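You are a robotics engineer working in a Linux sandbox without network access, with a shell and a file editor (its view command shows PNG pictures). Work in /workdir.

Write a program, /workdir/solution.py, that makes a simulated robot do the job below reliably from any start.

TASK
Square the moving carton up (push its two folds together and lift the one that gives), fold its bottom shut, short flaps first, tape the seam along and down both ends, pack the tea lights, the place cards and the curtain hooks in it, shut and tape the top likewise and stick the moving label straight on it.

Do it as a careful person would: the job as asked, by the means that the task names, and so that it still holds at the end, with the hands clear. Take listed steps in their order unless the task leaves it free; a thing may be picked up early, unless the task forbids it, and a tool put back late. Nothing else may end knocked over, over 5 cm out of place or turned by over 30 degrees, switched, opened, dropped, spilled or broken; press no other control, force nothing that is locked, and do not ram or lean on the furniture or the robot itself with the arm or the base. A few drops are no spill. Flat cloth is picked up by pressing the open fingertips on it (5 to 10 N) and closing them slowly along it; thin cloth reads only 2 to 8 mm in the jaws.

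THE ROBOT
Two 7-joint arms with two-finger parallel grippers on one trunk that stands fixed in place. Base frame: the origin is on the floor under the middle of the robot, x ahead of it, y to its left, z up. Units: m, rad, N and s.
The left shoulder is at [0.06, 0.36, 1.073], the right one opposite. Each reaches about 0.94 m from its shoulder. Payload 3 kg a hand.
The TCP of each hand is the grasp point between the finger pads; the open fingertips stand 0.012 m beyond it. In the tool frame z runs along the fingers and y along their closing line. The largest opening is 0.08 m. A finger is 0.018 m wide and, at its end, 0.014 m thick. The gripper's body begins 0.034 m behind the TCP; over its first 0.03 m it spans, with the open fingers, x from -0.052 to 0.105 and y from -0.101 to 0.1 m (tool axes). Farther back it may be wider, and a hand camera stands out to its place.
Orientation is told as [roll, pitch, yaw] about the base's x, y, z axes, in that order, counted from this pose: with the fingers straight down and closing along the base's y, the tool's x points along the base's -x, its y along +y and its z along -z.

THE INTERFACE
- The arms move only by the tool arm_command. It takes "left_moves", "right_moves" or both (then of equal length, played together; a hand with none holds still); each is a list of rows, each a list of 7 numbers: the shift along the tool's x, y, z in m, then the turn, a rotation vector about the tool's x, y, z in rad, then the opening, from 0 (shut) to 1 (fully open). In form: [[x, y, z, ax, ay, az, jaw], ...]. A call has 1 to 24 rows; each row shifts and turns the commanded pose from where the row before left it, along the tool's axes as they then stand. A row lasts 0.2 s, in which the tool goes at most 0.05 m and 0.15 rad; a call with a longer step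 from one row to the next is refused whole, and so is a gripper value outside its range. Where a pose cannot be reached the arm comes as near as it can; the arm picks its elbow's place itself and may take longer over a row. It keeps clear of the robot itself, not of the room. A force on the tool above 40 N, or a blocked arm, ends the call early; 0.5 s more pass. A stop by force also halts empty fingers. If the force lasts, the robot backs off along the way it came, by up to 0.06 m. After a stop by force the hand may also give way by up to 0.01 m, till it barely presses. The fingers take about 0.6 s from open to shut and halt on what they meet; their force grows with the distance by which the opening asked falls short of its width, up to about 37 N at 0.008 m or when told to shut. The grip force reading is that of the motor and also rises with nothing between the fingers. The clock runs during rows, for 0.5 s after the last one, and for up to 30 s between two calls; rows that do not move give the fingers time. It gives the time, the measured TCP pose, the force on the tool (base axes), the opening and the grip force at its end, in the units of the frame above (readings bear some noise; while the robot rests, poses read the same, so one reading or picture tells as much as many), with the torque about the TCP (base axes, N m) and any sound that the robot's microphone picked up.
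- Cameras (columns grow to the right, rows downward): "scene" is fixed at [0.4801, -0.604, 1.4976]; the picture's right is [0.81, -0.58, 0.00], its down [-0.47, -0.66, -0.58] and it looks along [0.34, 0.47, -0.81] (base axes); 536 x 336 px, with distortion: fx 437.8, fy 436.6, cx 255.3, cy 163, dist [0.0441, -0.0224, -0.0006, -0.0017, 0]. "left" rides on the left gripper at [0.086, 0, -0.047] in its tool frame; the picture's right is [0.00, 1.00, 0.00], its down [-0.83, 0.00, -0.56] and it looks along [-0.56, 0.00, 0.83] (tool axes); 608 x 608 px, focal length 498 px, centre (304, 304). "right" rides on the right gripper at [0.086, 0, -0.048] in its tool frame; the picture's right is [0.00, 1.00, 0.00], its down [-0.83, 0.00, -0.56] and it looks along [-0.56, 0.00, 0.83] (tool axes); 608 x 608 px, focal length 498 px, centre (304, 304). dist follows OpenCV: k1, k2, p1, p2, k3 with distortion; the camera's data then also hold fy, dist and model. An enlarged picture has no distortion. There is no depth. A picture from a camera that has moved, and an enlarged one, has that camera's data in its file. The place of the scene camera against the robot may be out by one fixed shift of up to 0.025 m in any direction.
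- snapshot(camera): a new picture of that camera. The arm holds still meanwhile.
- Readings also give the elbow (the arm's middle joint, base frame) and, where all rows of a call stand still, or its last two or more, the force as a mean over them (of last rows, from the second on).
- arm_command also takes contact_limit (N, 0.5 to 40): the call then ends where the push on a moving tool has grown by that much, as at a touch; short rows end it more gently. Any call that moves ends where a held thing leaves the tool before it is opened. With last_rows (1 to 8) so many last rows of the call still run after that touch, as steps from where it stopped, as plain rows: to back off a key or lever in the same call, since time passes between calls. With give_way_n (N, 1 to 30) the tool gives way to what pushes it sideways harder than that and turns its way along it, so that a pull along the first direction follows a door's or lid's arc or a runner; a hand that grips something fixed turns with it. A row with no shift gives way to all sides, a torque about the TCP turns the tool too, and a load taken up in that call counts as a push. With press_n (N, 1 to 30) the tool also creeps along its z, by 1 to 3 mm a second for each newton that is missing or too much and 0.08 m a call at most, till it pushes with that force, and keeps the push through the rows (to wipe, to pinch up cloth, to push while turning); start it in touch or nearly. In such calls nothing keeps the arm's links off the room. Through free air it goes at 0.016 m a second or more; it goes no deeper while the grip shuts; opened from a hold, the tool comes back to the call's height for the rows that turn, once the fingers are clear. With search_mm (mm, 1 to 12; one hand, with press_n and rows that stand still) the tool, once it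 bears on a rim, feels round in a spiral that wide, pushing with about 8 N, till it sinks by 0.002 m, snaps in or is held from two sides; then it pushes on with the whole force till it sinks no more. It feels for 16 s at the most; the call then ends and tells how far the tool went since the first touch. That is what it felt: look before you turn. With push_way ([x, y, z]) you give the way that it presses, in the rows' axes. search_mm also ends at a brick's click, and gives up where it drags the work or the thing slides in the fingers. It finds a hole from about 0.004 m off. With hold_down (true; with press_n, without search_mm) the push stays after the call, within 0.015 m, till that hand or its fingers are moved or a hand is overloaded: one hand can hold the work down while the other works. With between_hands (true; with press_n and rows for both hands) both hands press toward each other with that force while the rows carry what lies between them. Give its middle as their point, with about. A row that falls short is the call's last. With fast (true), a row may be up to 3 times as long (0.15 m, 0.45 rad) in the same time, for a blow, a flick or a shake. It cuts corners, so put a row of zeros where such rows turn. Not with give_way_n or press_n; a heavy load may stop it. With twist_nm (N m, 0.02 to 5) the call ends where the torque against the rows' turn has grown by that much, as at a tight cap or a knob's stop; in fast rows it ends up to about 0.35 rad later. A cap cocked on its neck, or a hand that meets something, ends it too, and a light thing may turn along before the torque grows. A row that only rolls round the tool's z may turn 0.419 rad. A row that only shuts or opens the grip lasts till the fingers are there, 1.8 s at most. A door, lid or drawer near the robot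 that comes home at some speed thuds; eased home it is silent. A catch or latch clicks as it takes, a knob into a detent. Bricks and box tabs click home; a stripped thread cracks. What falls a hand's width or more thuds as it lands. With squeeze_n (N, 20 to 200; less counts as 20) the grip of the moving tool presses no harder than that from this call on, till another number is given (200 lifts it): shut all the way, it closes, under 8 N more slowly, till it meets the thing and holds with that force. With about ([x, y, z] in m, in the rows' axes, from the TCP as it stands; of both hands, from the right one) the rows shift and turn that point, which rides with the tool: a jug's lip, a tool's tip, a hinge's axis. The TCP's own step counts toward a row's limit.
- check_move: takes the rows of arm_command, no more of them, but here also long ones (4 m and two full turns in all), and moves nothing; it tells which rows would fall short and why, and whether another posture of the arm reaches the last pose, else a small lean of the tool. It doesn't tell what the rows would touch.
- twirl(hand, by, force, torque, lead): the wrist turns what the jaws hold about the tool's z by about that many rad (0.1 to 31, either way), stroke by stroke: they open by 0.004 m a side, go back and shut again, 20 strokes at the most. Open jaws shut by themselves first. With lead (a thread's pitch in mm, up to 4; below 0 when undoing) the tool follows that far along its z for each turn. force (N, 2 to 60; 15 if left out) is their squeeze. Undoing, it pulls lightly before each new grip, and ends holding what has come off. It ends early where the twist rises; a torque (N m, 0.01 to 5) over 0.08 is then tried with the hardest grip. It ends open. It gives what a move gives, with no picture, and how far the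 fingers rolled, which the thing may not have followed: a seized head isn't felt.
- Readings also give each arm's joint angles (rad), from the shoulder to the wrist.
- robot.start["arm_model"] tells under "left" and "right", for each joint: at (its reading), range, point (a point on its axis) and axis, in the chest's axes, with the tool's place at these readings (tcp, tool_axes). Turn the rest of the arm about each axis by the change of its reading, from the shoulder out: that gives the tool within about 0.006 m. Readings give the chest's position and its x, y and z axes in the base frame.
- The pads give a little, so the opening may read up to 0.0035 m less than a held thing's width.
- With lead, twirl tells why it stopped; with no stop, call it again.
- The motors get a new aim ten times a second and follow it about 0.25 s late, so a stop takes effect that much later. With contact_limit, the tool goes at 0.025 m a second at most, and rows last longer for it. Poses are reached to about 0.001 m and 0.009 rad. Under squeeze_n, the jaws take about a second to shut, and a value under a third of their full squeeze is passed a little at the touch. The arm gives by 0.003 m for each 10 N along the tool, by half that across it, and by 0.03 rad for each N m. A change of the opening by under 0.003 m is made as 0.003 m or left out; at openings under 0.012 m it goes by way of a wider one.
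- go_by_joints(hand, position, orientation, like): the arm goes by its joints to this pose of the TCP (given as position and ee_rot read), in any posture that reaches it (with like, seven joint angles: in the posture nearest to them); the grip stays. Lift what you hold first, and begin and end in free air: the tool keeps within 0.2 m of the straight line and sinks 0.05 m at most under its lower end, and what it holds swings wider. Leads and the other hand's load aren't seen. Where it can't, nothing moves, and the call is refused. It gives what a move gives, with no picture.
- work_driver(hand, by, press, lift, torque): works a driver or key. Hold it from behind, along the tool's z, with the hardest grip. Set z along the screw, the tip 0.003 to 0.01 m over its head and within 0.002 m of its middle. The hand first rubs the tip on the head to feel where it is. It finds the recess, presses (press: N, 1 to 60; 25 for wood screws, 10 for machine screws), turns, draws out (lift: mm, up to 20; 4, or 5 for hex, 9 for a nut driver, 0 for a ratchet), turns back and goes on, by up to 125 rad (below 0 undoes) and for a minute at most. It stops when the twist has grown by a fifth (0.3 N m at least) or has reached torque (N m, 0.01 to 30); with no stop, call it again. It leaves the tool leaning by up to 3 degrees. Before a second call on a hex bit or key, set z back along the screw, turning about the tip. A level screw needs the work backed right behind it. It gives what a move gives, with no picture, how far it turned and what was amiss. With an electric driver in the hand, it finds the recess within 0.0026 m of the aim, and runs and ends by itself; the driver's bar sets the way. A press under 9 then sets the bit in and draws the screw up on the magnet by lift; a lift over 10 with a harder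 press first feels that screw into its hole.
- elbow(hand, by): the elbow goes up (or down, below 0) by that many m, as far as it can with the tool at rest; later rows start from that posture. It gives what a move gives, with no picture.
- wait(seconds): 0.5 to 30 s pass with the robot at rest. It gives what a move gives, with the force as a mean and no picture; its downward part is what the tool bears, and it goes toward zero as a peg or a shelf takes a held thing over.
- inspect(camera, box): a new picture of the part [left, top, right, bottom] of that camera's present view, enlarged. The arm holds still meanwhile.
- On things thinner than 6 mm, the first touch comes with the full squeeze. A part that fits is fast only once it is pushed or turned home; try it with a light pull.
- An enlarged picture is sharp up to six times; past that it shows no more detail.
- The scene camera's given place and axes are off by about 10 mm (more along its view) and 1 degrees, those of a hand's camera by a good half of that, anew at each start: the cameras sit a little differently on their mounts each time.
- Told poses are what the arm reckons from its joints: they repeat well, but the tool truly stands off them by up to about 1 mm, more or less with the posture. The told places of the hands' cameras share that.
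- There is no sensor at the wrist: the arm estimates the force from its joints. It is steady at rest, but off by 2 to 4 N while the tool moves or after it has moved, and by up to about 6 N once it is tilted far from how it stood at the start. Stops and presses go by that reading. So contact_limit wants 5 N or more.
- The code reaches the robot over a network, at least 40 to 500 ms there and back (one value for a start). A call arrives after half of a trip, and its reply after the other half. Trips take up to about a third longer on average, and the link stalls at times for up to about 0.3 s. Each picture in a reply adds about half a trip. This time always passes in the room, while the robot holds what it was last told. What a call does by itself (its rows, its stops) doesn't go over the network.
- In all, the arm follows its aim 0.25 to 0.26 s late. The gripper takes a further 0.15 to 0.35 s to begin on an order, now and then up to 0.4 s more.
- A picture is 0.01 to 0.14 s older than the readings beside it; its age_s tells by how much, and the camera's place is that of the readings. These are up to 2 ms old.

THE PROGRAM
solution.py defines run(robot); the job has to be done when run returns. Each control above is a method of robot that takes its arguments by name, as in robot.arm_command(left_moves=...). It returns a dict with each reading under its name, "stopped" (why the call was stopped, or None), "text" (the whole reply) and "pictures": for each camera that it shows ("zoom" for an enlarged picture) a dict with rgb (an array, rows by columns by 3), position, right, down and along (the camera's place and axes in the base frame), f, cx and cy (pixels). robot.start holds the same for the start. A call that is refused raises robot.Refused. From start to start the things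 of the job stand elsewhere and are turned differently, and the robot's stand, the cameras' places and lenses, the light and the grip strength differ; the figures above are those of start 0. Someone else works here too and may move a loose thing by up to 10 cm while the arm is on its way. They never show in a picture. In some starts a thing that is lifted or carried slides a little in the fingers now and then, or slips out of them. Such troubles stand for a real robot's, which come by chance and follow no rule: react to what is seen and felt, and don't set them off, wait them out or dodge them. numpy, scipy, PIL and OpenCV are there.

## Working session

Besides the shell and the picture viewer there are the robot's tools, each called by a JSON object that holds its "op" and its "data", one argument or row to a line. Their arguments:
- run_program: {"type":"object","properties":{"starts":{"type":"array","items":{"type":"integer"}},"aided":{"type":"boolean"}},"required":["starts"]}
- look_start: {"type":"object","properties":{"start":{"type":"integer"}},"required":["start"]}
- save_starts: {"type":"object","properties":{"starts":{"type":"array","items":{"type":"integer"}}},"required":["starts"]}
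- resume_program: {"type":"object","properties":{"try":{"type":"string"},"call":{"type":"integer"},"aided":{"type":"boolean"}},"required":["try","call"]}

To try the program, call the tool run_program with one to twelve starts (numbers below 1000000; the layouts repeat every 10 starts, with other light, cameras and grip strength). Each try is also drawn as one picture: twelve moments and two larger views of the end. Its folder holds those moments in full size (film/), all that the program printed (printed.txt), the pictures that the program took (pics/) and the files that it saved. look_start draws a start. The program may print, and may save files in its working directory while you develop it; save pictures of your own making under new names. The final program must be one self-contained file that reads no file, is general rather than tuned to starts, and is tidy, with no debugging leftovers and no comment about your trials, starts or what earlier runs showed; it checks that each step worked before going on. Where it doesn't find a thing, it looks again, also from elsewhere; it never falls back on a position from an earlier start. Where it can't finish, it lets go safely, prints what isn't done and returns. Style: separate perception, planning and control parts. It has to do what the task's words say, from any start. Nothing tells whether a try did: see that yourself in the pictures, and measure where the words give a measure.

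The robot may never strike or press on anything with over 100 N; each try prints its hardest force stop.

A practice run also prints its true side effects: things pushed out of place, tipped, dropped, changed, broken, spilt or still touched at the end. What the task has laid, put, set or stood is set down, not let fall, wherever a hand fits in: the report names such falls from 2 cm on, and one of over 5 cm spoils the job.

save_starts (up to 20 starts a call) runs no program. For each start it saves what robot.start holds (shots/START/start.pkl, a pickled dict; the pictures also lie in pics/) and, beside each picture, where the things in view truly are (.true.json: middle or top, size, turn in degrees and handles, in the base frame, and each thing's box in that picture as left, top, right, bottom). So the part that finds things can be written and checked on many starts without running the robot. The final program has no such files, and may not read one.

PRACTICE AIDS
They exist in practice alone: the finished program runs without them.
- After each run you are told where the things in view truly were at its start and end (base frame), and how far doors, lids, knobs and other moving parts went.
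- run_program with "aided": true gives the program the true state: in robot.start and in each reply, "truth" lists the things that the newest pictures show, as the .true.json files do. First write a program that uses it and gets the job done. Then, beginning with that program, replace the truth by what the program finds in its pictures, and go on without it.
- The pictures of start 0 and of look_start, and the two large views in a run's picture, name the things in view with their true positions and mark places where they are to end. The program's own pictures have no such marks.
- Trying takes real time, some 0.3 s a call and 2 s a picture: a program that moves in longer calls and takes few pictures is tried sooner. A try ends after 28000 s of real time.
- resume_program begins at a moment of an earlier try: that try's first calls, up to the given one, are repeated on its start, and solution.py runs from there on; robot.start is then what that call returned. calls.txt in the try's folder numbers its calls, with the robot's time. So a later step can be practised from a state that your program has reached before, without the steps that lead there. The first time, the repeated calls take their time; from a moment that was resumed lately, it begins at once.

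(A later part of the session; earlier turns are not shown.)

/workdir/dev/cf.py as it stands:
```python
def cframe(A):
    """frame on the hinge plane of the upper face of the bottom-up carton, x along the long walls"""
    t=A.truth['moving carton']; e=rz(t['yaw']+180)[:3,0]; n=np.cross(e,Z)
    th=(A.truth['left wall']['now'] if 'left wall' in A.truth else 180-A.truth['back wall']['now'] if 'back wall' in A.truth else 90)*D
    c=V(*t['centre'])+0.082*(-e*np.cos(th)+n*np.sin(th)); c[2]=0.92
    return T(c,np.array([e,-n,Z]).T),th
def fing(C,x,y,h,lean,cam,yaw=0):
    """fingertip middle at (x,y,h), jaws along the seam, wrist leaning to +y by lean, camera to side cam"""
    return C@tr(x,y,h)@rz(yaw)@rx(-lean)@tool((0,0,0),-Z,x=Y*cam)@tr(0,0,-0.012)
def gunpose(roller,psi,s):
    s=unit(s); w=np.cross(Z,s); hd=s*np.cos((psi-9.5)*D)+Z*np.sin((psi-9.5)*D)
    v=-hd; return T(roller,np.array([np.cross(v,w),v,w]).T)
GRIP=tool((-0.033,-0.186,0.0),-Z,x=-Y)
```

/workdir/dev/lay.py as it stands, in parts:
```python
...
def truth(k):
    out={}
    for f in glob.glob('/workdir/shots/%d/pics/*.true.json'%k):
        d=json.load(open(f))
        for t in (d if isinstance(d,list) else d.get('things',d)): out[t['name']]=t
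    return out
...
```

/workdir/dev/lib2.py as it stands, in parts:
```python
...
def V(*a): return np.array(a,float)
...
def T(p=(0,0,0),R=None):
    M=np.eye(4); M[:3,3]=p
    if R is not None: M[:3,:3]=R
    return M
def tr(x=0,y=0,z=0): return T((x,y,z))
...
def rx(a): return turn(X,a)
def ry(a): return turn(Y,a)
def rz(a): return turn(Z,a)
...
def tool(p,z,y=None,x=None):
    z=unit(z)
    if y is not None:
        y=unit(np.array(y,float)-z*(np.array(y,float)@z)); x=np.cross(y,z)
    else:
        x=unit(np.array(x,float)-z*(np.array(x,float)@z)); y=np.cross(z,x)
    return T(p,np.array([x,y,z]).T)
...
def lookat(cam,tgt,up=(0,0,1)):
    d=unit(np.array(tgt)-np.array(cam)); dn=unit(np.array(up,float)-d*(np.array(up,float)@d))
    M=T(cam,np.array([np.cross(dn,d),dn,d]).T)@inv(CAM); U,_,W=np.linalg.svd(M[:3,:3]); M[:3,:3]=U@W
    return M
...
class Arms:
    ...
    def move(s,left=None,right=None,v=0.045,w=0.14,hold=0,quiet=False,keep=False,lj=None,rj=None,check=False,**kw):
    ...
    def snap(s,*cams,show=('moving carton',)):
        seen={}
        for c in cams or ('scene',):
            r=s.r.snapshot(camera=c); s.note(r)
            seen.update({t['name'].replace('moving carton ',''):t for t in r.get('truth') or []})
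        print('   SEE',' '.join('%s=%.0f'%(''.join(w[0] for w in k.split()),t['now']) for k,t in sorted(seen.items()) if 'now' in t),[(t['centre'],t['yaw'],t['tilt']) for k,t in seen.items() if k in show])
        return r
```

View /workdir/v/a.png

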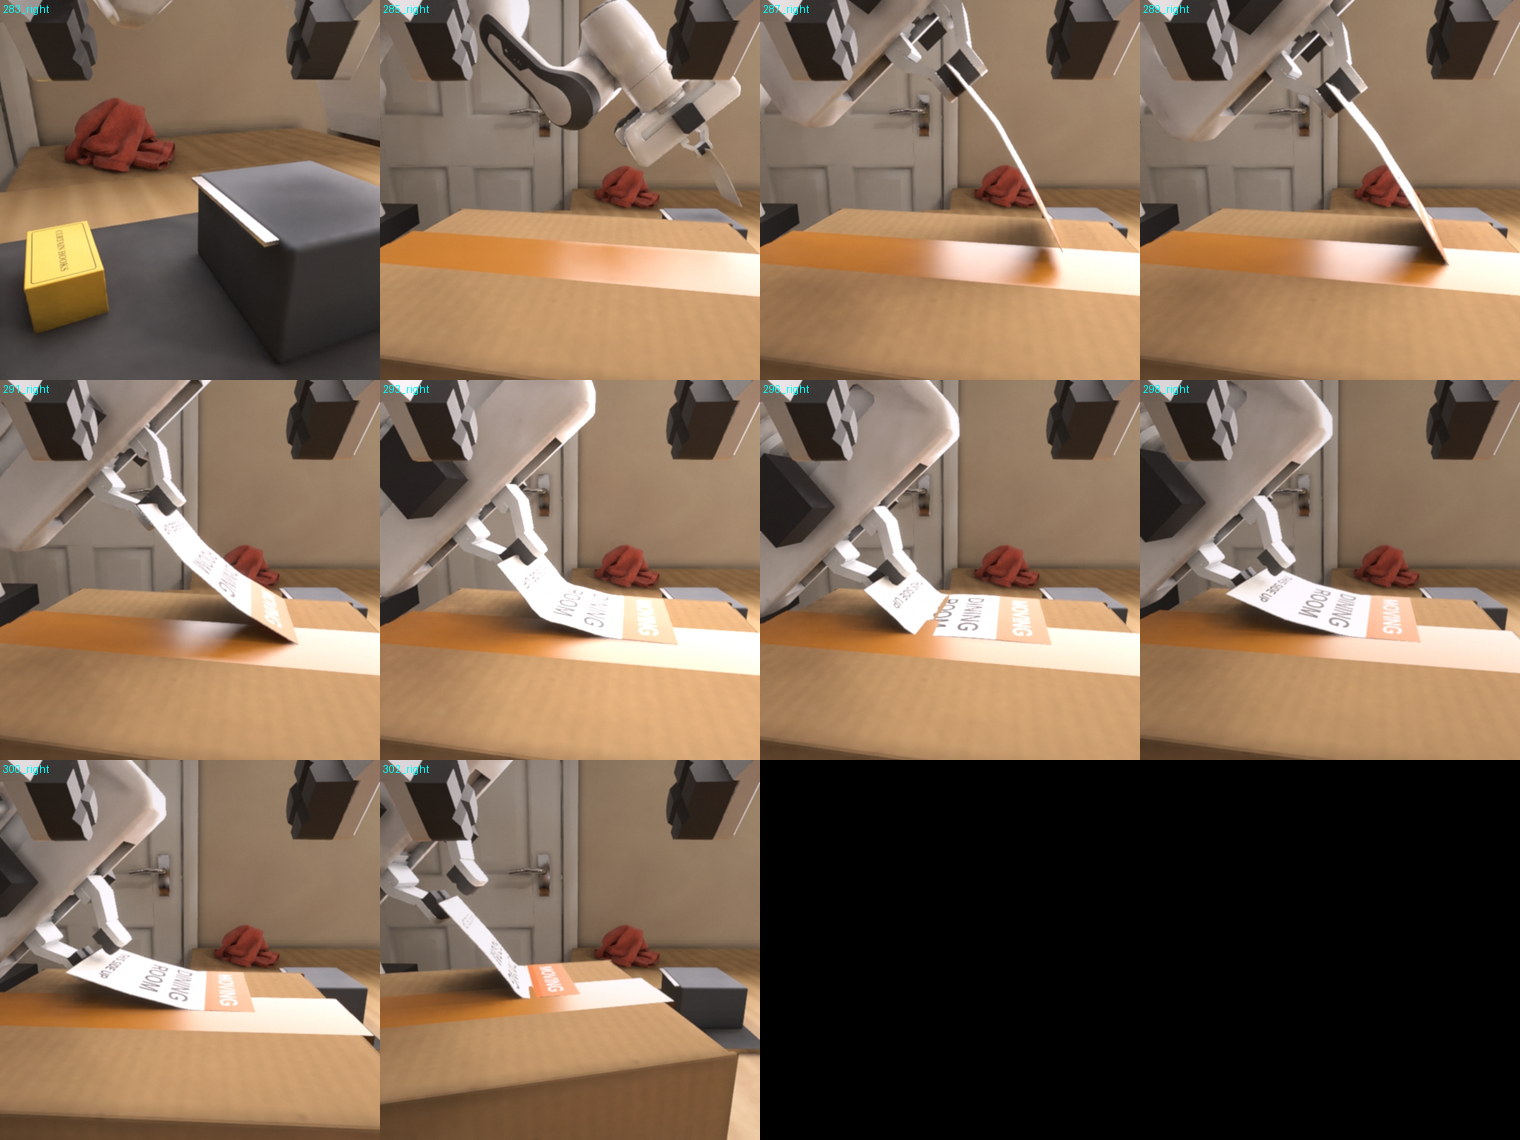

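```bash
cd /workdir; tail -19 runs/041_start10/calls.txt | tr '\n' ';'; cat > dev/e3.py <<'E'
def run(robot):
    A=Arms(robot); A.snap('right'); S=('moving label',)
    C,th=cframe(A)
    P=lambda x,z,lam=50: C@tr(x,0.04,z+0.004)@ry(-(90-lam))@tool((0,0,0),-Z,x=Y)@tr(0,0,-0.012)
    R=lambda x,z,lean=20: C@tr(x,0.04,z+0.004+0.009*np.sin(lean*D))@ry(lean)@tool((0,0,0),-Z,x=X)@tr(0,0,-0.012)
    A.move(left=P(-0.038,0.020),v=0.005,hold=2)
    A.move(right=[tool((0.66,-0.42,1.06),-Z,x=-Y),tool((0.74,-0.36,1.03),-Z,x=X),R(0.07,0.06),R(0.03,0.01)],rj=0.4,v=0.03,hold=2)
    A.move(right=R(0.03,-0.004),v=0.004,hold=3); A.snap('right',show=S)
    A.move(left=[(P(-0.037,0.026),0.1),(P(-0.036,0.03),0.2)],v=0.005,hold=3,keep=True)
    for x in (-0.042,-0.048,-0.055,-0.065):
        A.move(left=P(x,0.03),v=0.003,hold=3,keep=True); print(A.last['right_force']); A.snap('left',show=S)
    A.move(left=[P(-0.09,0.06),lookat((0.55,-0.05,1.05),(0.655,-0.21,0.93))],v=0.02,hold=3,keep=True); A.snap('left',show=S+('moving carton',))
    A.move(right=R(-0.05,-0.004),v=0.005,hold=3); A.snap('left',show=S+('moving carton',))
    A.move(right=R(-0.05,0.08),v=0.02,hold=3); A.snap('left',show=S+('moving carton',))
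E
cat dev/lib2.py dev/cf.py dev/e3.py > solution.py
```

```text
228 342.8 s snapshot;229 346.1 s arm_command;230 346.2 s snapshot;231 351.2 s arm_command;232 351.3 s snapshot;233 352.9 s arm_command;234 353.0 s snapshot;235 355.5 s arm_command;236 355.5 s snapshot;237 358.0 s arm_command;238 358.1 s snapshot;239 360.1 s arm_command;240 360.2 s snapshot;241 362.1 s arm_command;242 362.1 s snapshot;243 364.2 s arm_command;244 364.2 s snapshot;245 366.5 s arm_command;246 366.6 s snapshot;
```

{"op": "resume_program", "data": {
  "try": "runs/041_start10",
  "call": 238,
  "aided": true
}}

```text
start 10: the program ran to its end; ended at 388 s after 21 calls; force stops 1, the hardest at 48 N; side effects: none; picture: runs/042_start10/film.png
truly, at the start (base frame, m): moving carton middle [0.738, -0.127, 0.742], turned -94.0 degrees; tea lights middle [0.657, 0.07, 0.77], turned -7.0 degrees; moving carton inside top [0.693, -0.124, 0.823], turned -94.0 degrees; place cards middle [0.636, 0.19, 0.764], turned -93.0 degrees; curtain hooks middle [0.721, 0.186, 0.766], turned -84.0 degrees; moving label middle [0.851, 0.138, 0.824], turned -89.0 degrees; moving carton back bottom flap middle [0.637, -0.281, 0.751], turned to 0.0 degrees (shut 90.0, open 0.0); moving carton back wall middle [0.728, -0.286, 0.751], turned to 178.0 degrees (shut 90.0, open 0.0); moving carton front bottom flap middle [0.647, -0.121, 0.742], turned to 0.0 degrees (shut 90.0, open 0.0); black felt board middle [0.771, 0.147, 0.744], turned -89.0 degrees; moving carton back top flap middle [0.819, -0.292, 0.751], turned to 0.0 degrees (shut 90.0, open 0.0); moving carton left bottom flap middle [0.652, -0.091, 0.748], turned to 0.0 degrees (shut 90.0, open 0.0); moving carton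 left wall middle [0.74, -0.097, 0.748], turned to 2.0 degrees (shut 90.0, open 0.0); red tape gun middle [0.749, -0.506, 0.769], turned -11.0 degrees; moving carton front top flap middle [0.829, -0.132, 0.742], turned to 0.0 degrees (shut 90.0, open 0.0); moving carton left top flap middle [0.827, -0.102, 0.748], turned to 0.0 degrees (shut 90.0, open 0.0)
truly, at the end (base frame, m): moving carton middle [0.589, -0.161, 0.871], turned 173.0 degrees; tea lights middle [0.644, 0.1, 0.77], turned 42.0 degrees; moving carton inside top [0.579, -0.242, 0.916], turned 173.0 degrees; place cards middle [0.635, 0.19, 0.764], turned -93.0 degrees; curtain hooks middle [0.721, 0.186, 0.766], turned -84.0 degrees; moving label middle [0.586, -0.203, 0.924], turned -98.0 degrees; moving carton front bottom flap middle [0.584, -0.201, 0.922], turned to 90.2 degrees (shut 90.0, open 0.0); moving carton left bottom flap middle [0.649, -0.251, 0.918], turned to 89.9 degrees (shut 90.0, open 0.0); moving carton back bottom flap middle [0.573, -0.283, 0.922], turned to 89.8 degrees (shut 90.0, open 0.0); moving carton right bottom flap middle [0.508, -0.233, 0.918], turned to 89.9 degrees (shut 90.0, open 0.0); moving carton left wall middle [0.689, -0.256, 0.871], turned to 89.8 degrees (shut 90.0, open 0.0); moving carton back wall middle [0.568, -0.323, 0.871], turned to 90.2 degrees (shut 90.0, open 0.0); moving carton right wall middle [0.467, -0.228, 0.871], turned to 89.8 degrees (shut 90.0, open 0.0); moving carton front top flap middle [0.589, -0.159, 0.78], turned to -2.3 degrees (shut 90.0, open 0.0); moving carton left top flap middle [0.689, -0.256, 0.784], turned to -0.0 degrees (shut 90.0, open 0.0); moving carton right top flap middle [0.467, -0.228, 0.784], turned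 to -0.0 degrees (shut 90.0, open 0.0)
truly, parts that move: moving carton back bottom flap turns from 90 (shut) to 0 (open) degrees: 0 at the start, 0 to 89.9 on the way, 89.8 at the end; moving carton back wall turns from 90 (shut) to 0 (open) degrees: 178 at the start, 90.2 to 178 on the way, 90.2 at the end; moving carton front bottom flap turns from 90 (shut) to 0 (open) degrees: 0 at the start, 0 to 90.3 on the way, 90.2 at the end; moving carton back top flap turns from 90 (shut) to 0 (open) degrees: 0 at the start, 0 to 0 on the way, 0 at the end; moving carton left bottom flap turns from 90 (shut) to 0 (open) degrees: 0 at the start, 0 to 90 on the way, 89.9 at the end; moving carton left wall turns from 90 (shut) to 0 (open) degrees: 2 at the start, 2 to 89.8 on the way, 89.8 at the end; moving carton front top flap turns from 90 (shut) to 0 (open) degrees: 0 at the start, -2.3 to 0 on the way, -2.3 at the end; moving carton left top flap turns from 90 (shut) to 0 (open) degrees: 0 at the start, 0 to 0 on the way, -0 at the end
   SEE bbf=90 bw=90 fbf=90 lbf=90 lw=90 rbf=90 rtf=-0 rw=90 [([0.665, -0.17, 0.871], 172.0, 90)]
360 l [ 0.614 -0.205  0.955] e [0 0 2] 0.2° F [-0.6, 0.9, 3.8] T [0.04, -0.2, -0.13] g 0.0003
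367 r [ 0.692 -0.216  0.949] e [0 0 1] 0.3° F [1.1, 0.0, 0.4] T [0.08, -0.05, 0.17] g 0.0318
369 r [ 0.693 -0.215  0.939] e [0 1 4] 0.2° F [-2.1, 1.3, 13.0] T [-0.08, -0.15, 0.2] g 0.0318
   SEE bbf=90 fbf=90 lbf=90 lw=90 rbf=90 rtf=-0 rw=90 [([0.665, -0.212, 0.938], -98.0, 0)]
371 l [ 0.615 -0.206  0.963] e [0 0 0] 0.2° F [0.3, 1.0, -1.5] T [-0.22, -0.07, -0.23] g 0.0163
372 l [ 0.61  -0.205  0.964] e [0 0 1] 0.2° F [-1.3, -0.2, 0.0] T [-0.07, -0.09, -0.06] g 0.0163
[-2.6, 2.2, 13.3]
   SEE bbf=90 fbf=90 ftf=-1 lbf=90 lw=90 rbf=90 rtf=-0 rw=90 [([0.658, -0.211, 0.924], -98.0, 0)]
374 l [ 0.603 -0.204  0.964] e [0 0 0] 0.2° F [0.7, -0.9, 1.6] T [0.14, 0.12, -0.02] g 0.0163
[-2.5, 2.2, 13.2]
   SEE bbf=90 fbf=90 ftf=-1 lbf=90 lw=90 rbf=90 rtf=-0 rw=90 [([0.658, -0.211, 0.924], -98.0, 0)]
376 l [ 0.597 -0.203  0.963] e [0 0 0] 0.2° F [-0.1, -1.2, 1.5] T [0.2, -0.06, 0.01] g 0.0163
[-2.5, 2.2, 13.2]
   SEE bbf=90 fbf=90 ftf=-1 lbf=90 lw=90 rbf=90 rtf=-0 rw=90 [([0.659, -0.211, 0.924], -98.0, 0)]
378 l [ 0.587 -0.202  0.964] e [ 0 -1  0] 0.2° F [-0.4, -1.6, 1.7] T [0.25, -0.1, -0.04] g 0.0163
[-2.3, 2.2, 13.2]
   SEE bbf=90 fbf=90 ftf=-1 lbf=90 lw=90 rbf=90 rtf=-0 rw=90 [([0.659, -0.211, 0.924], -98.0, 0)]
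381 l [ 0.604 -0.132  1.042] e [ 0 -1  0] 0.2° F [-1.3, -2.6, -0.8] T [0.23, -0.16, 0.02] g 0.0163
   SEE bbf=90 bw=90 fbf=90 ftf=-1 lbf=90 lw=90 rbf=90 rtf=-0 rw=90 [([0.661, -0.169, 0.871], 173.0, 90), ([0.659, -0.211, 0.924], -98.0, 0)]
386 r [ 0.618 -0.206  0.939] e [ 5 -1  4] 0.4° F [7.1, 0.0, 18.2] T [0.13, -0.32, 0.19] g 0.0318
   SEE bbf=90 fbf=90 ftf=-2 lbf=90 lw=90 rbf=90 rtf=-0 rw=90 [([0.587, -0.161, 0.871], 173.0, 90), ([0.584, -0.203, 0.924], -98.0, 0)]
   NOTE ['stopped in row 5 (right hand): the force on the tool passed its limit at 48 N (the readings are from after the stop) (hand on the ']
388 r [ 0.608 -0.214  0.983] e [ -5  -9 -36] 6.4° F [-0.1, 1.0, -0.5] T [0.05, -0.07, 0.18] g 0.0318 q [-0.8  0.9  1.4  1.7 -0.7  1.6 -2.2]
   SEE bbf=90 bw=90 fbf=90 ftf=-2 lbf=90 lw=90 rbf=90 rtf=-0 rw=90 [([0.589, -0.161, 0.871], 173.0, 90), ([0.586, -0.203, 0.924], -98.0, 0)]
```

```bash
cd /workdir; python3 dev/show.py 300 5 last all
```

```text
/workdir/runs/042_start10 (1500, 600)
```

View /workdir/v/a.png

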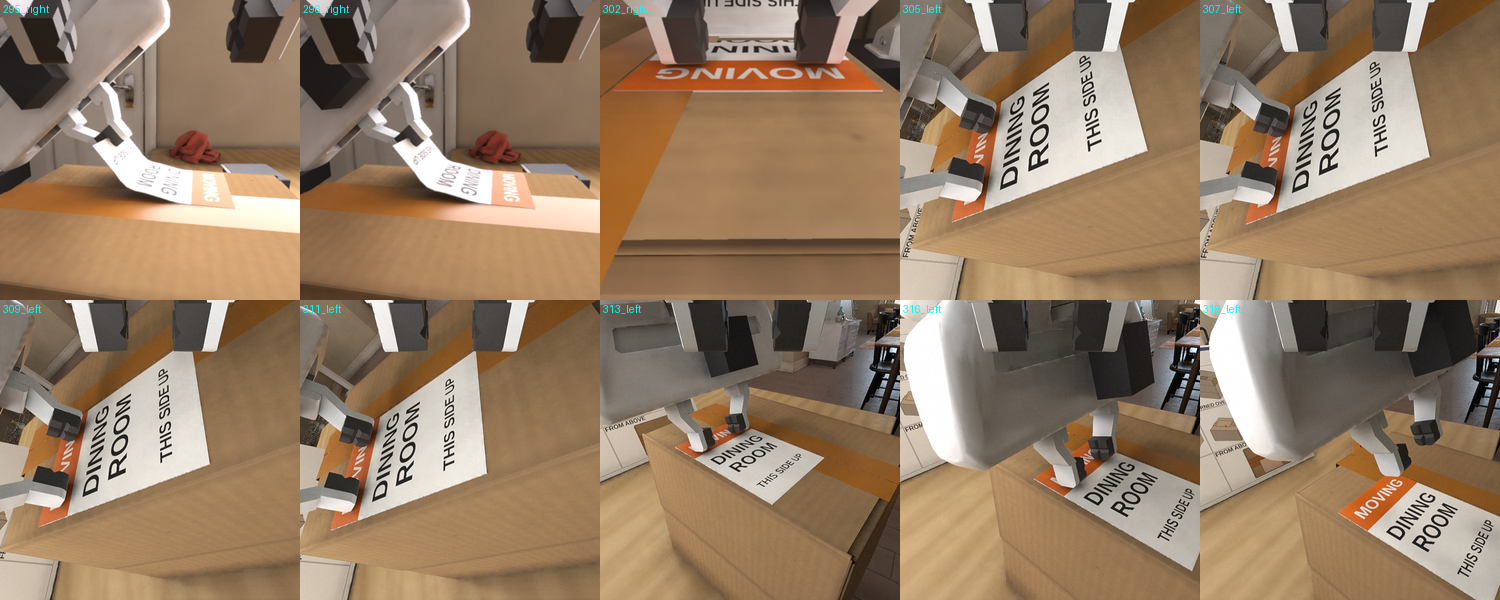

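```bash
cd /workdir; grep -h "stopped in" runs/042_start10/printed.txt | head; for n in 024 025 026 028 030; do echo "=== $n"; sed -n '/^def run/,$p' runs/${n}_*/solution.py | tail -n +3 | cut -c1-210; cut -c1-130 runs/${n}_*/printed.txt | tail -14; done; sed -n 204,213p runs/040_start10/calls.txt
```

```text
   NOTE ['stopped in row 5 (right hand): the force on the tool passed its limit at 48 N (the readings are from after the stop) (hand on the ']
=== 024
    C,th=cframe(A)
    for sg in (1,-1):
        P=lambda s,h,y=0.0,lean=0: fing(C,sg*(0.11-s),y,h,-lean,1)
        arc=lambda b,y=0,lean=0: P(0.078*np.sin(b*D),0.078*np.cos(b*D)+0.002*np.sin(b*D)+0.009*np.sin(lean*D),y,lean)
        if sg<0:
            A.move(right=[P(0,0.11),P(0,0.085)],quiet=True); A.move(right=[arc(b) for b in range(0,46,5)],v=0.008,keep=True)
        A.move(right=[arc(55,0.003,10),arc(65,0.006,20),arc(75,0.01,30),arc(85,0.01,30)],v=0.01,hold=2); A.snap('left','right')
        A.move(right=[P(0.075,0.07,0.01,30),P(0.03,0.07,0.01,30),P(0.028,0.04,0.01,30)],quiet=True); A.snap('left','right')
        for s,h in ((0.036,0.007),(0.036,-0.004),(0.034,-0.012),(0.033,-0.017)):
            A.move(right=P(s,h,0.01,30),v=0.008,hold=2,keep=True); A.snap('left','right')
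        A.move(right=P(0.04,0.11,0.01,30),quiet=True); A.snap('left','right')
        C,th=cframe(A)
   NOTE ['stopped in row 6 (right hand): the force on the tool passed its limit at 40 N (the readings are from after the stop); th
128 r [ 0.617 -0.17   0.977] e [1 1 6] 0.5° F [3.1, 1.7, 1.4] T [-0.12, 0.02, 0.24] g 0.0093
   SEE bbf=-0 btf=1 bw=92 fbf=-1 ftf=0 lbf=60 ltf=-0 lw=88 rbf=-1 rtf=0 rw=88 [([0.711, -0.109, 0.871], 172.0, 90)]
131 r [ 0.627 -0.174  0.948] e [ 3 -2 10] 2.1° F [5.1, 0.1, 23.1] T [-1.13, 0.28, 0.22] g 0.0 q [-0.6  0.4  0.9  2.2  0.3  0.5  1.
   SEE bbf=0 btf=2 bw=92 fbf=-1 ftf=-0 lbf=74 ltf=-0 lw=88 rbf=58 rtf=0 rw=88 [([0.672, -0.103, 0.894], 172.0, 90)]
132 r [ 0.629 -0.176  0.944] e [ 6 -4 17] 4.3° F [10.8, 0.5, 35.7] T [-2.41, 0.7, 0.65] g 0.0 q [-0.6  0.4  0.9  2.2  0.2  0.5  1.
   SEE bbf=2 btf=2 bw=91 fbf=-1 ftf=-0 lbf=75 ltf=-0 lw=89 rbf=61 rtf=0 rw=89 [([0.67, -0.103, 0.894], 173.0, 90)]
   NOTE ['stopped in row 2 (right hand): the force on the tool passed its limit at 44 N (the readings are from after the stop); th
134 r [ 0.63  -0.177  0.945] e [ 8 -6 26] 5.5° F [1.5, 0.8, 4.4] T [-0.2, 0.07, 0.27] g 0.0 q [-0.6  0.4  0.8  2.2  0.2  0.6  1.7]
   SEE bbf=1 btf=3 bw=91 fbf=-1 ftf=1 lbf=72 ltf=-0 lw=89 rbf=60 rtf=0 rw=89 [([0.669, -0.102, 0.892], 173.0, 90)]
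   NOTE ['stopped in row 5 (right hand): the force on the tool passed its limit at 46 N (the readings are from after the stop); th
135 r [ 0.631 -0.177  0.943] e [10 -6 30] 6.1° F [2.1, 1.4, 5.7] T [-0.17, 0.19, 0.2] g 0.0 q [-0.5  0.4  0.8  2.2  0.2  0.6  1.7]
   SEE bbf=1 btf=3 bw=91 fbf=-1 ftf=2 lbf=72 ltf=-0 lw=89 rbf=61 rtf=0 rw=89 [([0.667, -0.101, 0.891], 175.0, 90)]
   SEE bbf=0 btf=1 bw=92 fbf=-1 ftf=2 lbf=60 ltf=-0 lw=88 rbf=26 rtf=-0 rw=88 [([0.684, -0.102, 0.871], 175.0, 90)]
=== 025
    A.move(left=tool((0.6,0.2,1.1),-Z,x=-X),quiet=True)
    C,th=cframe(A); sg=-1
    P=lambda s,h: fing(C,sg*(0.11-s),0,h+0.004,-25,1)
    arc=lambda b: P(0.078*np.sin(b*D),0.078*np.cos(b*D)+0.002*np.sin(b*D))
    A.move(right=[P(0.2,0.11),P(0,0.11),P(0,0.087)],quiet=True); A.move(right=[arc(b) for b in range(0,86,5)],v=0.01,keep=True,hold=2); A.snap('right')
    A.move(right=[P(0.075,0.06),P(0.03,0.06),P(0.028,0.04)],quiet=True)
    A.move(right=[P(0.035,0.007),P(0.035,-0.008)],v=0.008,hold=2,keep=True); A.snap('right')
    A.move(right=[P(0.04,0.11),lookat((0.55,-0.36,1.15),(0.69,-0.19,0.92))],quiet=True); A.snap('right')
    C,th=cframe(A)
    P=lambda s,h: fing(C,0,0.081-s,h+0.003,20,1)
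    arc=lambda b: P(0.078*np.sin(b*D),0.004+0.078*np.cos(b*D)+0.002*np.sin(b*D))
    A.move(left=[P(0,0.12),P(0,0.09)],lj=1,quiet=True)
    for a in (15,30,50,70,88):
        A.move(left=[arc(b) for b in (a-15,a-10,a-5,a)],v=0.008,hold=2,keep=True); A.snap('right')
        if A.last['stopped']: break
128 r [ 0.664 -0.188  0.945] e [1 0 1] 0.3° F [1.2, 0.7, 4.6] T [-0.11, -0.05, 0.21] g 0.0
   SEE bbf=-2 btf=2 bw=91 fbf=-1 ftf=1 lbf=60 lw=89 rbf=82 rtf=0 rw=89 [([0.708, -0.11, 0.871], 171.0, 90)]
132 r [ 0.621 -0.182  0.927] e [-1 -1  0] 0.4° F [-0.7, 0.3, 4.5] T [0.01, -0.11, 0.02] g 0.0
   SEE bbf=-2 btf=1 bw=90 fbf=-1 ftf=1 lbf=66 lw=90 rbf=96 rtf=-0 rw=90 [([0.661, -0.103, 0.871], 174.0, 90)]
   SEE bbf=-2 btf=1 bw=90 fbf=-1 lbf=60 ltf=0 lw=90 rbf=49 rtf=-0 rw=90 [([0.663, -0.103, 0.871], 174.0, 90)]
142 l [ 0.663 -0.117  1.015] e [2 1 1] 0.4° F [-0.6, 4.3, 5.4] T [-0.12, -0.05, 0.02] g 0.08
   SEE bbf=-2 bw=91 fbf=4 ftf=-0 lbf=60 ltf=0 lw=89 rbf=49 rtf=-0 rw=89 [([0.662, -0.115, 0.871], 174.0, 90)]
144 l [ 0.662 -0.135  1.014] e [2 1 8] 0.4° F [-0.3, 6.2, 14.0] T [-0.07, 0.25, -0.11] g 0.08
   SEE bbf=-2 bw=90 fbf=4 ftf=-9 lbf=60 ltf=0 lw=90 rbf=49 rtf=-0 rw=90 [([0.661, -0.132, 0.871], 174.0, 90)]
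146 l [ 0.661 -0.153  1.011] e [ 4  4 21] 0.6° F [-4.0, 13.2, 34.7] T [0.04, 0.31, -0.05] g 0.08
   SEE bbf=-2 bw=90 fbf=4 ftf=-19 lbf=60 ltf=1 lw=90 rbf=49 rtf=-0 rw=90 [([0.661, -0.15, 0.867], 174.0, 90)]
   NOTE ['stopped in row 2 (left hand): the force on the tool passed its limit at 46 N (the readings are from after the stop); the
147 l [ 0.662 -0.157  1.015] e [ 6 14 48] 1.0° F [1.1, -0.8, 9.7] T [0.2, 0.21, -0.06] g 0.0798
   SEE bbf=-1 bw=91 fbf=2 ftf=-8 lbf=60 ltf=0 lw=89 rbf=49 rtf=-0 rw=89 [([0.661, -0.156, 0.871], 174.0, 90)]
=== 026
    C,th=cframe(A)
    for k,t in A.truth.items():
        if 'pivot' in t: print(k,ap(inv(C),t['pivot']),ap(inv(C),t['centre']),t['now'])
    A.move(left=tool((0.6,0.2,1.1),-Z,x=-X),quiet=True)
    sg=-1
    P=lambda s,h: fing(C,sg*(0.11-s),0,h+0.004,-25,1)
    arc=lambda b: P(0.078*np.sin(b*D),0.078*np.cos(b*D)+0.002*np.sin(b*D))
    A.move(right=[P(0.2,0.11),P(0,0.11),P(0,0.087)],quiet=True); A.move(right=[arc(b) for b in range(0,91,5)],v=0.01,keep=True,hold=2); A.snap('right')
    A.move(right=P(0.11,0.085),quiet=True); A.move(rj=1,hold=2,quiet=True); A.snap('right')
    C,th=cframe(A)
    A.move(right=P(0.11,0.002),v=0.01,hold=2); A.snap('right')
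    Lp=lambda r,b,lean=80: fing(C,-0.04,0.081-r*np.sin(b*D)+0.002*np.cos(b*D),0.002+r*np.cos(b*D)+0.011*np.sin(b*D),lean,1)
    A.move(left=[tr(0,0.08,0.12)@Lp(0.05,0),tr(0,0.02,0)@Lp(0.05,0)],lj=0,check=True); A.snap('right')
    for a in (15,30,45):
        A.move(left=[Lp(0.05,b) for b in (a-15,a-10,a-5,a)],v=0.008,hold=2,keep=True); A.snap('right')
        if A.last['stopped']: break
    A.snap('scene')
   SEE bbf=-4 btf=1 bw=91 fbf=-1 ftf=1 lbf=60 lw=89 rbf=88 rtf=-0 rw=89 [([0.707, -0.108, 0.871], 171.0, 90)]
   SEE bbf=-1 btf=1 bw=91 fbf=-1 ftf=1 lbf=60 lw=89 rbf=44 rtf=-0 rw=89 [([0.73, -0.113, 0.871], 171.0, 90)]
134 r [ 0.714 -0.196  0.94 ] e [0 0 3] 0.4° F [-2.2, 1.1, 6.5] T [-0.11, -0.01, 0.14] g 0.0794
   SEE bbf=-2 btf=1 bw=92 fbf=-1 ftf=1 lbf=86 lw=88 rbf=86 rtf=-0 rw=88 [([0.744, -0.117, 0.871], 170.0, 90)]
   CHECK every row is in reach
139 l [ 0.692 -0.071  0.974] e [1 1 0] 0.4° F [-0.1, -0.1, 0.4] T [0.07, 0.06, -0.22] g 0.0
   SEE bbf=-2 btf=2 bw=92 fbf=-1 ftf=1 lbf=87 lw=88 rbf=86 rtf=-0 rw=88 [([0.745, -0.118, 0.871], 170.0, 90)]
141 l [ 0.69  -0.103  0.974] e [ 1  2 -1] 0.5° F [-0.3, 2.6, 0.2] T [0.15, 0.1, -0.19] g 0.0
   SEE bbf=-2 btf=3 bw=92 fbf=6 ftf=1 lbf=87 lw=88 rbf=86 rtf=-0 rw=88 [([0.745, -0.121, 0.872], 170.0, 90)]
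143 l [ 0.688 -0.114  0.973] e [1 3 0] 0.5° F [1.0, 6.2, 3.8] T [0.24, 0.09, -0.27] g 0.0
   SEE bbf=-2 btf=5 bw=92 fbf=10 ftf=-0 lbf=87 lw=88 rbf=86 rtf=-0 rw=88 [([0.743, -0.128, 0.871], 171.0, 90)]
145 l [ 0.687 -0.125  0.969] e [2 2 2] 0.5° F [1.8, 4.7, 7.2] T [0.32, -0.02, -0.28] g 0.0
   SEE bbf=-1 btf=8 bw=92 fbf=10 ftf=-3 lbf=87 lw=88 rbf=86 rtf=-0 rw=88 [([0.742, -0.138, 0.871], 172.0, 90)]
   SEE bbf=-1 btf=8 bw=92 fbf=10 ftf=-3 lbf=87 lw=88 rbf=86 rtf=-0 rw=88 [([0.742, -0.138, 0.871], 172.0, 90)]
=== 028
    C,th=cframe(A)
    A.move(right=fing(C,0,-0.008,-0.001,-28,1),v=0.01,hold=2); A.snap('right')
    C,th=cframe(A)
    Lp=lambda r,b,lean=80: fing(C,-0.05,0.083-r*np.sin(b*D)+0.002*np.cos(b*D),0.002+r*np.cos(b*D)+0.011*np.sin(b*D),lean,1)
    A.move(left=[tr(0,0.08,0.12)@Lp(0.072,0),tr(0,0.02,0)@Lp(0.072,0)],lj=0)
    for a in (10,20,30,40):
        A.move(left=[Lp(0.072,b) for b in (a-10,a-5,a)],v=0.008,hold=2,keep=True); A.snap('right')
        if A.last['stopped']: break
   SEE bbf=-4 btf=2 bw=90 fbf=-1 ftf=1 lbf=95 ltf=-0 lw=90 rbf=93 rw=90 [([0.691, -0.112, 0.871], 172.0, 90)]
139 r [ 0.678 -0.207  0.929] e [1 0 0] 0.7° F [4.9, 2.6, 6.5] T [-0.32, 0.16, 0.24] g 0.0798
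   SEE bbf=-7 btf=5 bw=90 fbf=-1 ftf=1 lbf=95 ltf=-0 lw=90 rbf=94 rw=90 [([0.675, -0.121, 0.871], 173.0, 90)]
143 l [ 0.627 -0.081  0.997] e [-1 -1  1] 0.2° F [0.9, -0.7, 0.6] T [0.14, 0.19, -0.37] g 0.0
145 l [ 0.626 -0.112  0.997] e [0 1 0] 0.1° F [1.8, 5.2, 1.7] T [0.08, 0.08, -0.43] g 0.0
   SEE bbf=-6 btf=5 bw=90 fbf=8 ftf=1 lbf=96 ltf=-0 lw=90 rbf=95 rw=90 [([0.674, -0.121, 0.872], 173.0, 90)]
147 l [ 0.624 -0.124  0.997] e [0 1 1] 0.0° F [1.1, 5.2, 4.1] T [0.46, 0.11, -0.37] g 0.0
   SEE bbf=-2 btf=5 bw=92 fbf=11 ftf=1 lbf=97 ltf=-0 lw=88 rbf=95 rw=88 [([0.673, -0.127, 0.873], 176.0, 91)]
149 l [ 0.623 -0.135  0.994] e [0 1 2] 0.1° F [-0.4, 6.2, 3.4] T [0.11, 0.06, -0.3] g 0.0
   SEE bbf=-1 btf=6 bw=92 fbf=15 ftf=0 lbf=96 ltf=-0 lw=88 rbf=95 rw=88 [([0.671, -0.133, 0.871], 178.0, 90)]
150 l [ 0.622 -0.146  0.99 ] e [1 1 4] 0.3° F [2.1, 3.2, 8.4] T [0.16, 0.08, -0.39] g 0.0
   SEE bbf=-1 btf=6 bw=92 fbf=26 ftf=0 lbf=96 ltf=-0 lw=88 rbf=95 rw=88 [([0.671, -0.132, 0.871], 178.0, 90)]
=== 030
    C,th=cframe(A)
    Lp=lambda r,b,lean=80: fing(C,0,0.083-r*np.sin(b*D)+0.002*np.cos(b*D),0.002+r*np.cos(b*D)+0.009*np.sin(b*D),lean,1)
    for r,b,l in ((0.052,60,80),(0.048,75,77),(0.046,85,75)):
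        A.move(left=Lp(r,b,l),v=0.008,hold=2); A.snap('right')
    A.move(right=[fing(C,0,-0.015,0.03,-27,1),fing(C,0,-0.03,0.12,-27,1)],v=0.02); A.snap('right')
    C,th=cframe(A)
    Rp=lambda r,b,lean=-80: fing(C,0,-0.083+r*np.sin(b*D)-0.002*np.cos(b*D),0.002+r*np.cos(b*D)+0.009*np.sin(b*D),lean,1)
    A.move(right=[fing(C,0,-0.11,0.12,-50,1),Rp(0.074,-18)],rj=0)
    A.move(right=[Rp(0.074-0.028*b/88,b,-80+b/5) for b in range(0,89,8)],v=0.01,hold=2); A.snap('right')
    A.move(right=[Rp(0.055,55),Rp(0.07,30),fing(C,0,-0.15,0.15,-45,1)],left=[Lp(0.055,55),Lp(0.07,30),fing(C,0,0.15,0.15,45,1)],v=0.02); A.snap('right','left')
   SEE bbf=-4 bw=88 fbf=36 ftf=-1 lbf=92 ltf=-0 [([0.687, -0.119, 0.871], 172.0, 90)]
Traceback (most recent call last):
  File "solution.py", line 105, in run
    C,th=cframe(A)
         ~~~~~~^^^
  File "solution.py", line 97, in cframe
    th=A.truth['left wall']['now']*D
       ~~~~~~~^^^^^^^^^^^^^
KeyError: 'left wall'
204 303.8 s snapshot
205 305.6 s arm_command
206 311.0 s arm_command
207 314.2 s arm_command
208 317.0 s arm_command
209 319.6 s arm_command
210 321.4 s arm_command
211 321.5 s snapshot
212 325.4 s arm_command
213 325.4 s snapshot
```

```bash
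cd /workdir; cat >> dev/cf.py <<'E'
def uframe(A):
    """frame on the top hinge plane of the upright carton"""
    t=A.truth['moving carton']; yaw=(t['yaw']+90)%180-90; F=rz(yaw)
    c=V(*t['centre'])-0.082*F[:3,1]; c[2]=0.845
    return T(c)@F
E
cat > dev/e3.py <<'E'
def run(robot):
    A=Arms(robot); A.snap('scene')
    C,th=cframe(A); h=-0.072
    def H(F,roll,lean,gap):
        out={}
        for hand,sg in (('left',1),('right',-1)):
            y=0.0837+gap+0.009*abs(np.sin(lean*D))
            out[hand]=F@ry(roll)@tr(0,sg*y,0)@rx(sg*lean)@tool((0,0,0),-sg*Y,x=-Z)@tr(0,0,-0.012)
        return out
    def go(*specs,**kw):
        P=[H(*s) for s in specs]; return A.move(left=[p['left'] for p in P],right=[p['right'] for p in P],**kw)
    F=C@tr(0,0,h)
    go((tr(0,0,0.16)@F,0,38,0.04),(F,0,38,0.03),lj=1,rj=1,check=True)
    go((F,0,38,0.003),v=0.01,hold=2,keep=True); go((F,0,38,-0.003),v=0.003,hold=3,keep=True); A.snap('scene')
    F2=tr(0.65,-0.25,0.925)
    go((tr(0,0,0.075)@F,0,30,-0.003),(F2,0,25,-0.003),v=0.015,hold=2,keep=True); A.snap('scene')
    go(*[(F2,r,25*np.cos(r*D),-0.003) for r in range(10,91,10)],w=0.1,keep=True,hold=2); A.snap('scene')
    go(*[(F2,r,25*np.cos(r*D),-0.003) for r in range(100,181,10)],w=0.1,keep=True,hold=2); A.snap('scene')
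    for z in (0.83,0.82,0.816,0.812):
        go((tr(0.65,-0.25,z),180,-28,-0.003),v=0.01,keep=True,hold=3); A.snap('scene')
    go((tr(0.65,-0.25,z),180,-28,0.03),v=0.01,keep=True); go((tr(0.65,-0.25,1.0),180,-45,0.06),keep=True); A.snap('left','right')
    for k,t in A.truth.items():
        if 'top flap' in k or 'inside' in k: print(k,t.get('pivot'),t.get('top'))
E
cat dev/lib2.py dev/cf.py dev/e3.py > solution.py
```

```text
(no output)
```

{"op": "resume_program", "data": {
  "try": "runs/040_start10",
  "call": 211,
  "aided": true
}}

```text
start 10: the program ran to its end; ended at 353 s after 24 calls; force stops 0; side effects: moving carton on the floor; picture: runs/043_start10/film.png
truly, at the start (base frame, m): moving carton middle [0.738, -0.127, 0.742], turned -94.0 degrees; tea lights middle [0.657, 0.07, 0.77], turned -7.0 degrees; moving carton inside top [0.693, -0.124, 0.823], turned -94.0 degrees; place cards middle [0.636, 0.19, 0.764], turned -93.0 degrees; curtain hooks middle [0.721, 0.186, 0.766], turned -84.0 degrees; moving label middle [0.851, 0.138, 0.824], turned -89.0 degrees; moving carton back bottom flap middle [0.637, -0.281, 0.751], turned to 0.0 degrees (shut 90.0, open 0.0); moving carton back wall middle [0.728, -0.286, 0.751], turned to 178.0 degrees (shut 90.0, open 0.0); moving carton front bottom flap middle [0.647, -0.121, 0.742], turned to 0.0 degrees (shut 90.0, open 0.0); black felt board middle [0.771, 0.147, 0.744], turned -89.0 degrees; moving carton back top flap middle [0.819, -0.292, 0.751], turned to 0.0 degrees (shut 90.0, open 0.0); moving carton left bottom flap middle [0.652, -0.091, 0.748], turned to 0.0 degrees (shut 90.0, open 0.0); moving carton left wall middle [0.74, -0.097, 0.748], turned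 to 2.0 degrees (shut 90.0, open 0.0); red tape gun middle [0.749, -0.506, 0.769], turned -11.0 degrees; moving carton front top flap middle [0.829, -0.132, 0.742], turned to 0.0 degrees (shut 90.0, open 0.0); moving carton left top flap middle [0.827, -0.102, 0.748], turned to 0.0 degrees (shut 90.0, open 0.0)
truly, at the end (base frame, m): moving carton middle [-0.084, -0.268, 0.114], turned -85.0 degrees; tea lights middle [0.643, 0.1, 0.77], turned 42.0 degrees; moving carton inside top [-0.032, -0.345, 0.113], turned -85.0 degrees; place cards middle [0.635, 0.191, 0.764], turned -93.0 degrees; curtain hooks middle [0.721, 0.186, 0.766], turned -84.0 degrees; moving label middle [0.851, 0.138, 0.824], turned -89.0 degrees; red tape gun middle [0.751, -0.506, 0.769], turned -11.0 degrees; black felt board middle [0.771, 0.147, 0.744], turned -89.0 degrees; label feeder middle [0.877, 0.138, 0.786], turned -89.0 degrees
truly, parts that move: moving carton back bottom flap turns from 90 (shut) to 0 (open) degrees: 0 at the start, 0 to 90 on the way, 89.9 at the end; moving carton back wall turns from 90 (shut) to 0 (open) degrees: 178 at the start, 90.2 to 178 on the way, 90.2 at the end; moving carton front bottom flap turns from 90 (shut) to 0 (open) degrees: 0 at the start, 0 to 90.3 on the way, 90.2 at the end; moving carton back top flap turns from 90 (shut) to 0 (open) degrees: 0 at the start, 0 to 1.1 on the way, 0.3 at the end; moving carton left bottom flap turns from 90 (shut) to 0 (open) degrees: 0 at the start, 0 to 90 on the way, 89.9 at the end; moving carton left wall turns from 90 (shut) to 0 (open) degrees: 2 at the start, 2 to 89.8 on the way, 89.8 at the end; moving carton front top flap turns from 90 (shut) to 0 (open) degrees: 0 at the start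, -1.8 to 0 on the way, -1.8 at the end; moving carton left top flap turns from 90 (shut) to 0 (open) degrees: 0 at the start, 0 to 0 on the way, -0 at the end
49 -0.154  0.931] e [-1  0  1] 0.4° F [-0.9, -0.7, 2.0] T [0.31, 0.15, -0.12] g 0.08
332 r [ 0.65  -0.345  0.93 ] e [0 0 0] 0.2° F [1.2, 0.3, 0.3] T [0.08, -0.15, 0.37] g 0.0798
   SEE bbf=90 btf=1 bw=90 fbf=90 ftf=-1 lbf=90 ltf=-0 lw=90 rtf=-0 rw=90 [([0.655, -0.168, 0.871], 178.0, 90)]
337 l [ 0.649 -0.154  0.925] e [-1  3  0] 0.7° F [0.3, 4.7, 2.5] T [0.62, 0.14, -0.31] g 0.0798
337 r [ 0.651 -0.345  0.925] e [ 1 -3  0] 0.5° F [5.9, -5.6, 1.5] T [0.14, -0.24, 0.59] g 0.0797
   SEE bbf=90 btf=0 bw=90 fbf=90 ftf=-2 lbf=90 ltf=-0 lw=90 rbf=90 rw=90 [([0.629, -0.168, 0.871], 179.0, 90)]
342 l [ 0.649 -0.152  0.93 ] e [-1  2  0] 0.5° F [0.8, 4.3, 0.6] T [0.28, 0.05, -0.6] g 0.08
342 r [ 0.65  -0.348  0.93 ] e [ 0 -2  0] 0.3° F [0.5, -5.2, -0.9] T [0.28, -0.3, 0.5] g 0.0798
   SEE bbf=90 btf=0 bw=90 fbf=90 ftf=-2 lbf=90 ltf=-0 lw=90 rw=90 [([0.511, -0.167, 0.87], 180.0, 90)]
   NOTE ['heard: thud, thud']
345 l [ 0.649 -0.154  0.836] e [-1  1  0] 0.5° F [2.0, -1.1, 2.5] T [0.36, 0.14, -0.4] g 0.08
345 r [ 0.65  -0.345  0.835] e [0 1 0] 0.3° F [1.8, 1.7, 1.1] T [-0.07, -0.16, 0.29] g 0.0798
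   SEE  [([-0.084, -0.268, 0.114], -85.0, 91)]
347 l [ 0.648 -0.154  0.826] e [-2  1  1] 0.5° F [-0.3, 0.4, 3.6] T [0.38, 0.05, -0.13] g 0.08
347 r [ 0.65  -0.345  0.826] e [0 0 0] 0.2° F [2.0, 1.4, 0.7] T [-0.03, -0.15, 0.41] g 0.0798
   SEE  [([-0.084, -0.268, 0.114], -85.0, 91)]
348 l [ 0.648 -0.154  0.822] e [-2  1  1] 0.5° F [-0.8, -0.9, 3.2] T [0.44, 0.05, -0.08] g 0.08
348 r [ 0.65  -0.345  0.822] e [0 0 0] 0.2° F [2.2, 0.8, 1.3] T [0.03, -0.07, 0.37] g 0.0798
   SEE  [([-0.084, -0.268, 0.114], -85.0, 91)]
350 l [ 0.648 -0.154  0.818] e [-2  0  0] 0.4° F [-1.0, 0.0, 2.6] T [0.3, 0.08, -0.06] g 0.08
350 r [ 0.65  -0.345  0.818] e [0 0 0] 0.2° F [2.9, 0.2, 1.9] T [-0.02, -0.03, 0.45] g 0.0798
   SEE  [([-0.084, -0.268, 0.114], -85.0, 91)]
351 l [ 0.649 -0.121  0.818] e [-1  0  0] 0.4° F [0.3, 0.9, 1.0] T [0.16, 0.07, -0.18] g 0.08
351 r [ 0.65  -0.379  0.818] e [0 0 0] 0.2° F [0.1, 1.7, 1.0] T [0.0, -0.15, 0.18] g 0.0798
353 l [ 0.649 -0.091  1.009] e [-1  0  0] 0.2° F [2.1, -0.4, 0.2] T [0.19, 0.17, -0.3] g 0.08
353 r [ 0.65  -0.409  1.008] e [0 0 0] 0.4° F [-0.5, 0.4, 0.3] T [0.11, -0.13, 0.13] g 0.0798
   SEE  [([-0.084, -0.268, 0.114], -85.0, 91)]
inside None [-0.032, -0.345, 0.113]
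back top flap [0.539, -0.331, 0.828] None
left top flap [0.629, -0.25, 0.896] None
front top flap [0.541, -0.168, 0.829] None
right top flap [0.54, -0.246, 0.825] None
```

```bash
cd /workdir; head -c 1500 runs/043*/printed.txt; python3 dev/show.py 380 4 last all
```

```text
   SEE bbf=90 btf=1 bw=90 fbf=90 lbf=90 ltf=-0 lw=90 rw=90 [([0.666, -0.17, 0.871], 172.0, 90)]
   CHECK every row is in reach
326 l [ 0.671 -0.123  0.857] e [-1  1  1] 0.4° F [1.2, -0.4, -0.4] T [-0.01, 0.19, -0.22] g 0.08
326 r [ 0.637 -0.378  0.855] e [0 0 0] 0.3° F [1.0, 0.8, 0.5] T [-0.01, 0.03, 0.28] g 0.0798
328 l [ 0.667 -0.15   0.856] e [-2  0  0] 0.5° F [0.3, 2.0, 0.5] T [0.09, 0.1, -0.24] g 0.08
328 r [ 0.64  -0.352  0.856] e [0 0 0] 0.3° F [1.3, -1.0, 1.8] T [0.13, -0.07, 0.27] g 0.0798
330 l [ 0.668 -0.153  0.856] e [1 3 0] 0.4° F [-0.1, 4.9, -0.1] T [0.18, -0.08, -0.1] g 0.08
330 r [ 0.642 -0.349  0.855] e [ 1 -3  0] 0.3° F [0.5, -5.6, 0.8] T [0.22, -0.09, 0.23] g 0.0798
   SEE bbf=90 btf=1 bw=90 fbf=90 ftf=-1 lbf=90 lw=90 rbf=90 rtf=-0 rw=90 [([0.667, -0.17, 0.871], 172.0, 90)]
332 l [ 0.649 -0.154  0.931] e [-1  0  1] 0.4° F [-0.9, -0.7, 2.0] T [0.31, 0.15, -0.12] g 0.08
332 r [ 0.65  -0.345  0.93 ] e [0 0 0] 0.2° F [1.2, 0.3, 0.3] T [0.08, -0.15, 0.37] g 0.0798
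   SEE bbf=90 btf=1 bw=90 fbf=90 ftf=-1 lbf=90 ltf=-0 lw=90 rtf=-0 rw=90 [([0.655, -0.168, 0.871], 178.0, 90)]
337 l [ 0.649 -0.154  0.925] e [-1  3  0] 0.7° F [0.3, 4.7, 2.5] T [0.62, 0.14, -0.31] g 0.0798
337 r [ 0.651 -0.345  0.925] e [ 1 -3  0] 0.5° F [5.9, -5.6, 1.5] T [0.14, -0.24, 0.59] g 0.0797
   SEE bbf=90 btf=0 bw=90 fbf=90 ftf=-2 lbf=90 ltf=-0 lw=90 rbf=90 rw=90 [([0.629, -0.168, 0.871], 179.0, 90)]
342 l [ 0.649 -0.152  0.93 ] e [-1  2  0] 0.5° F [0.8, 4.3, 0.6] T [0.28, 0.05, -/workdir/runs/043_start10 (1520, 998)
```

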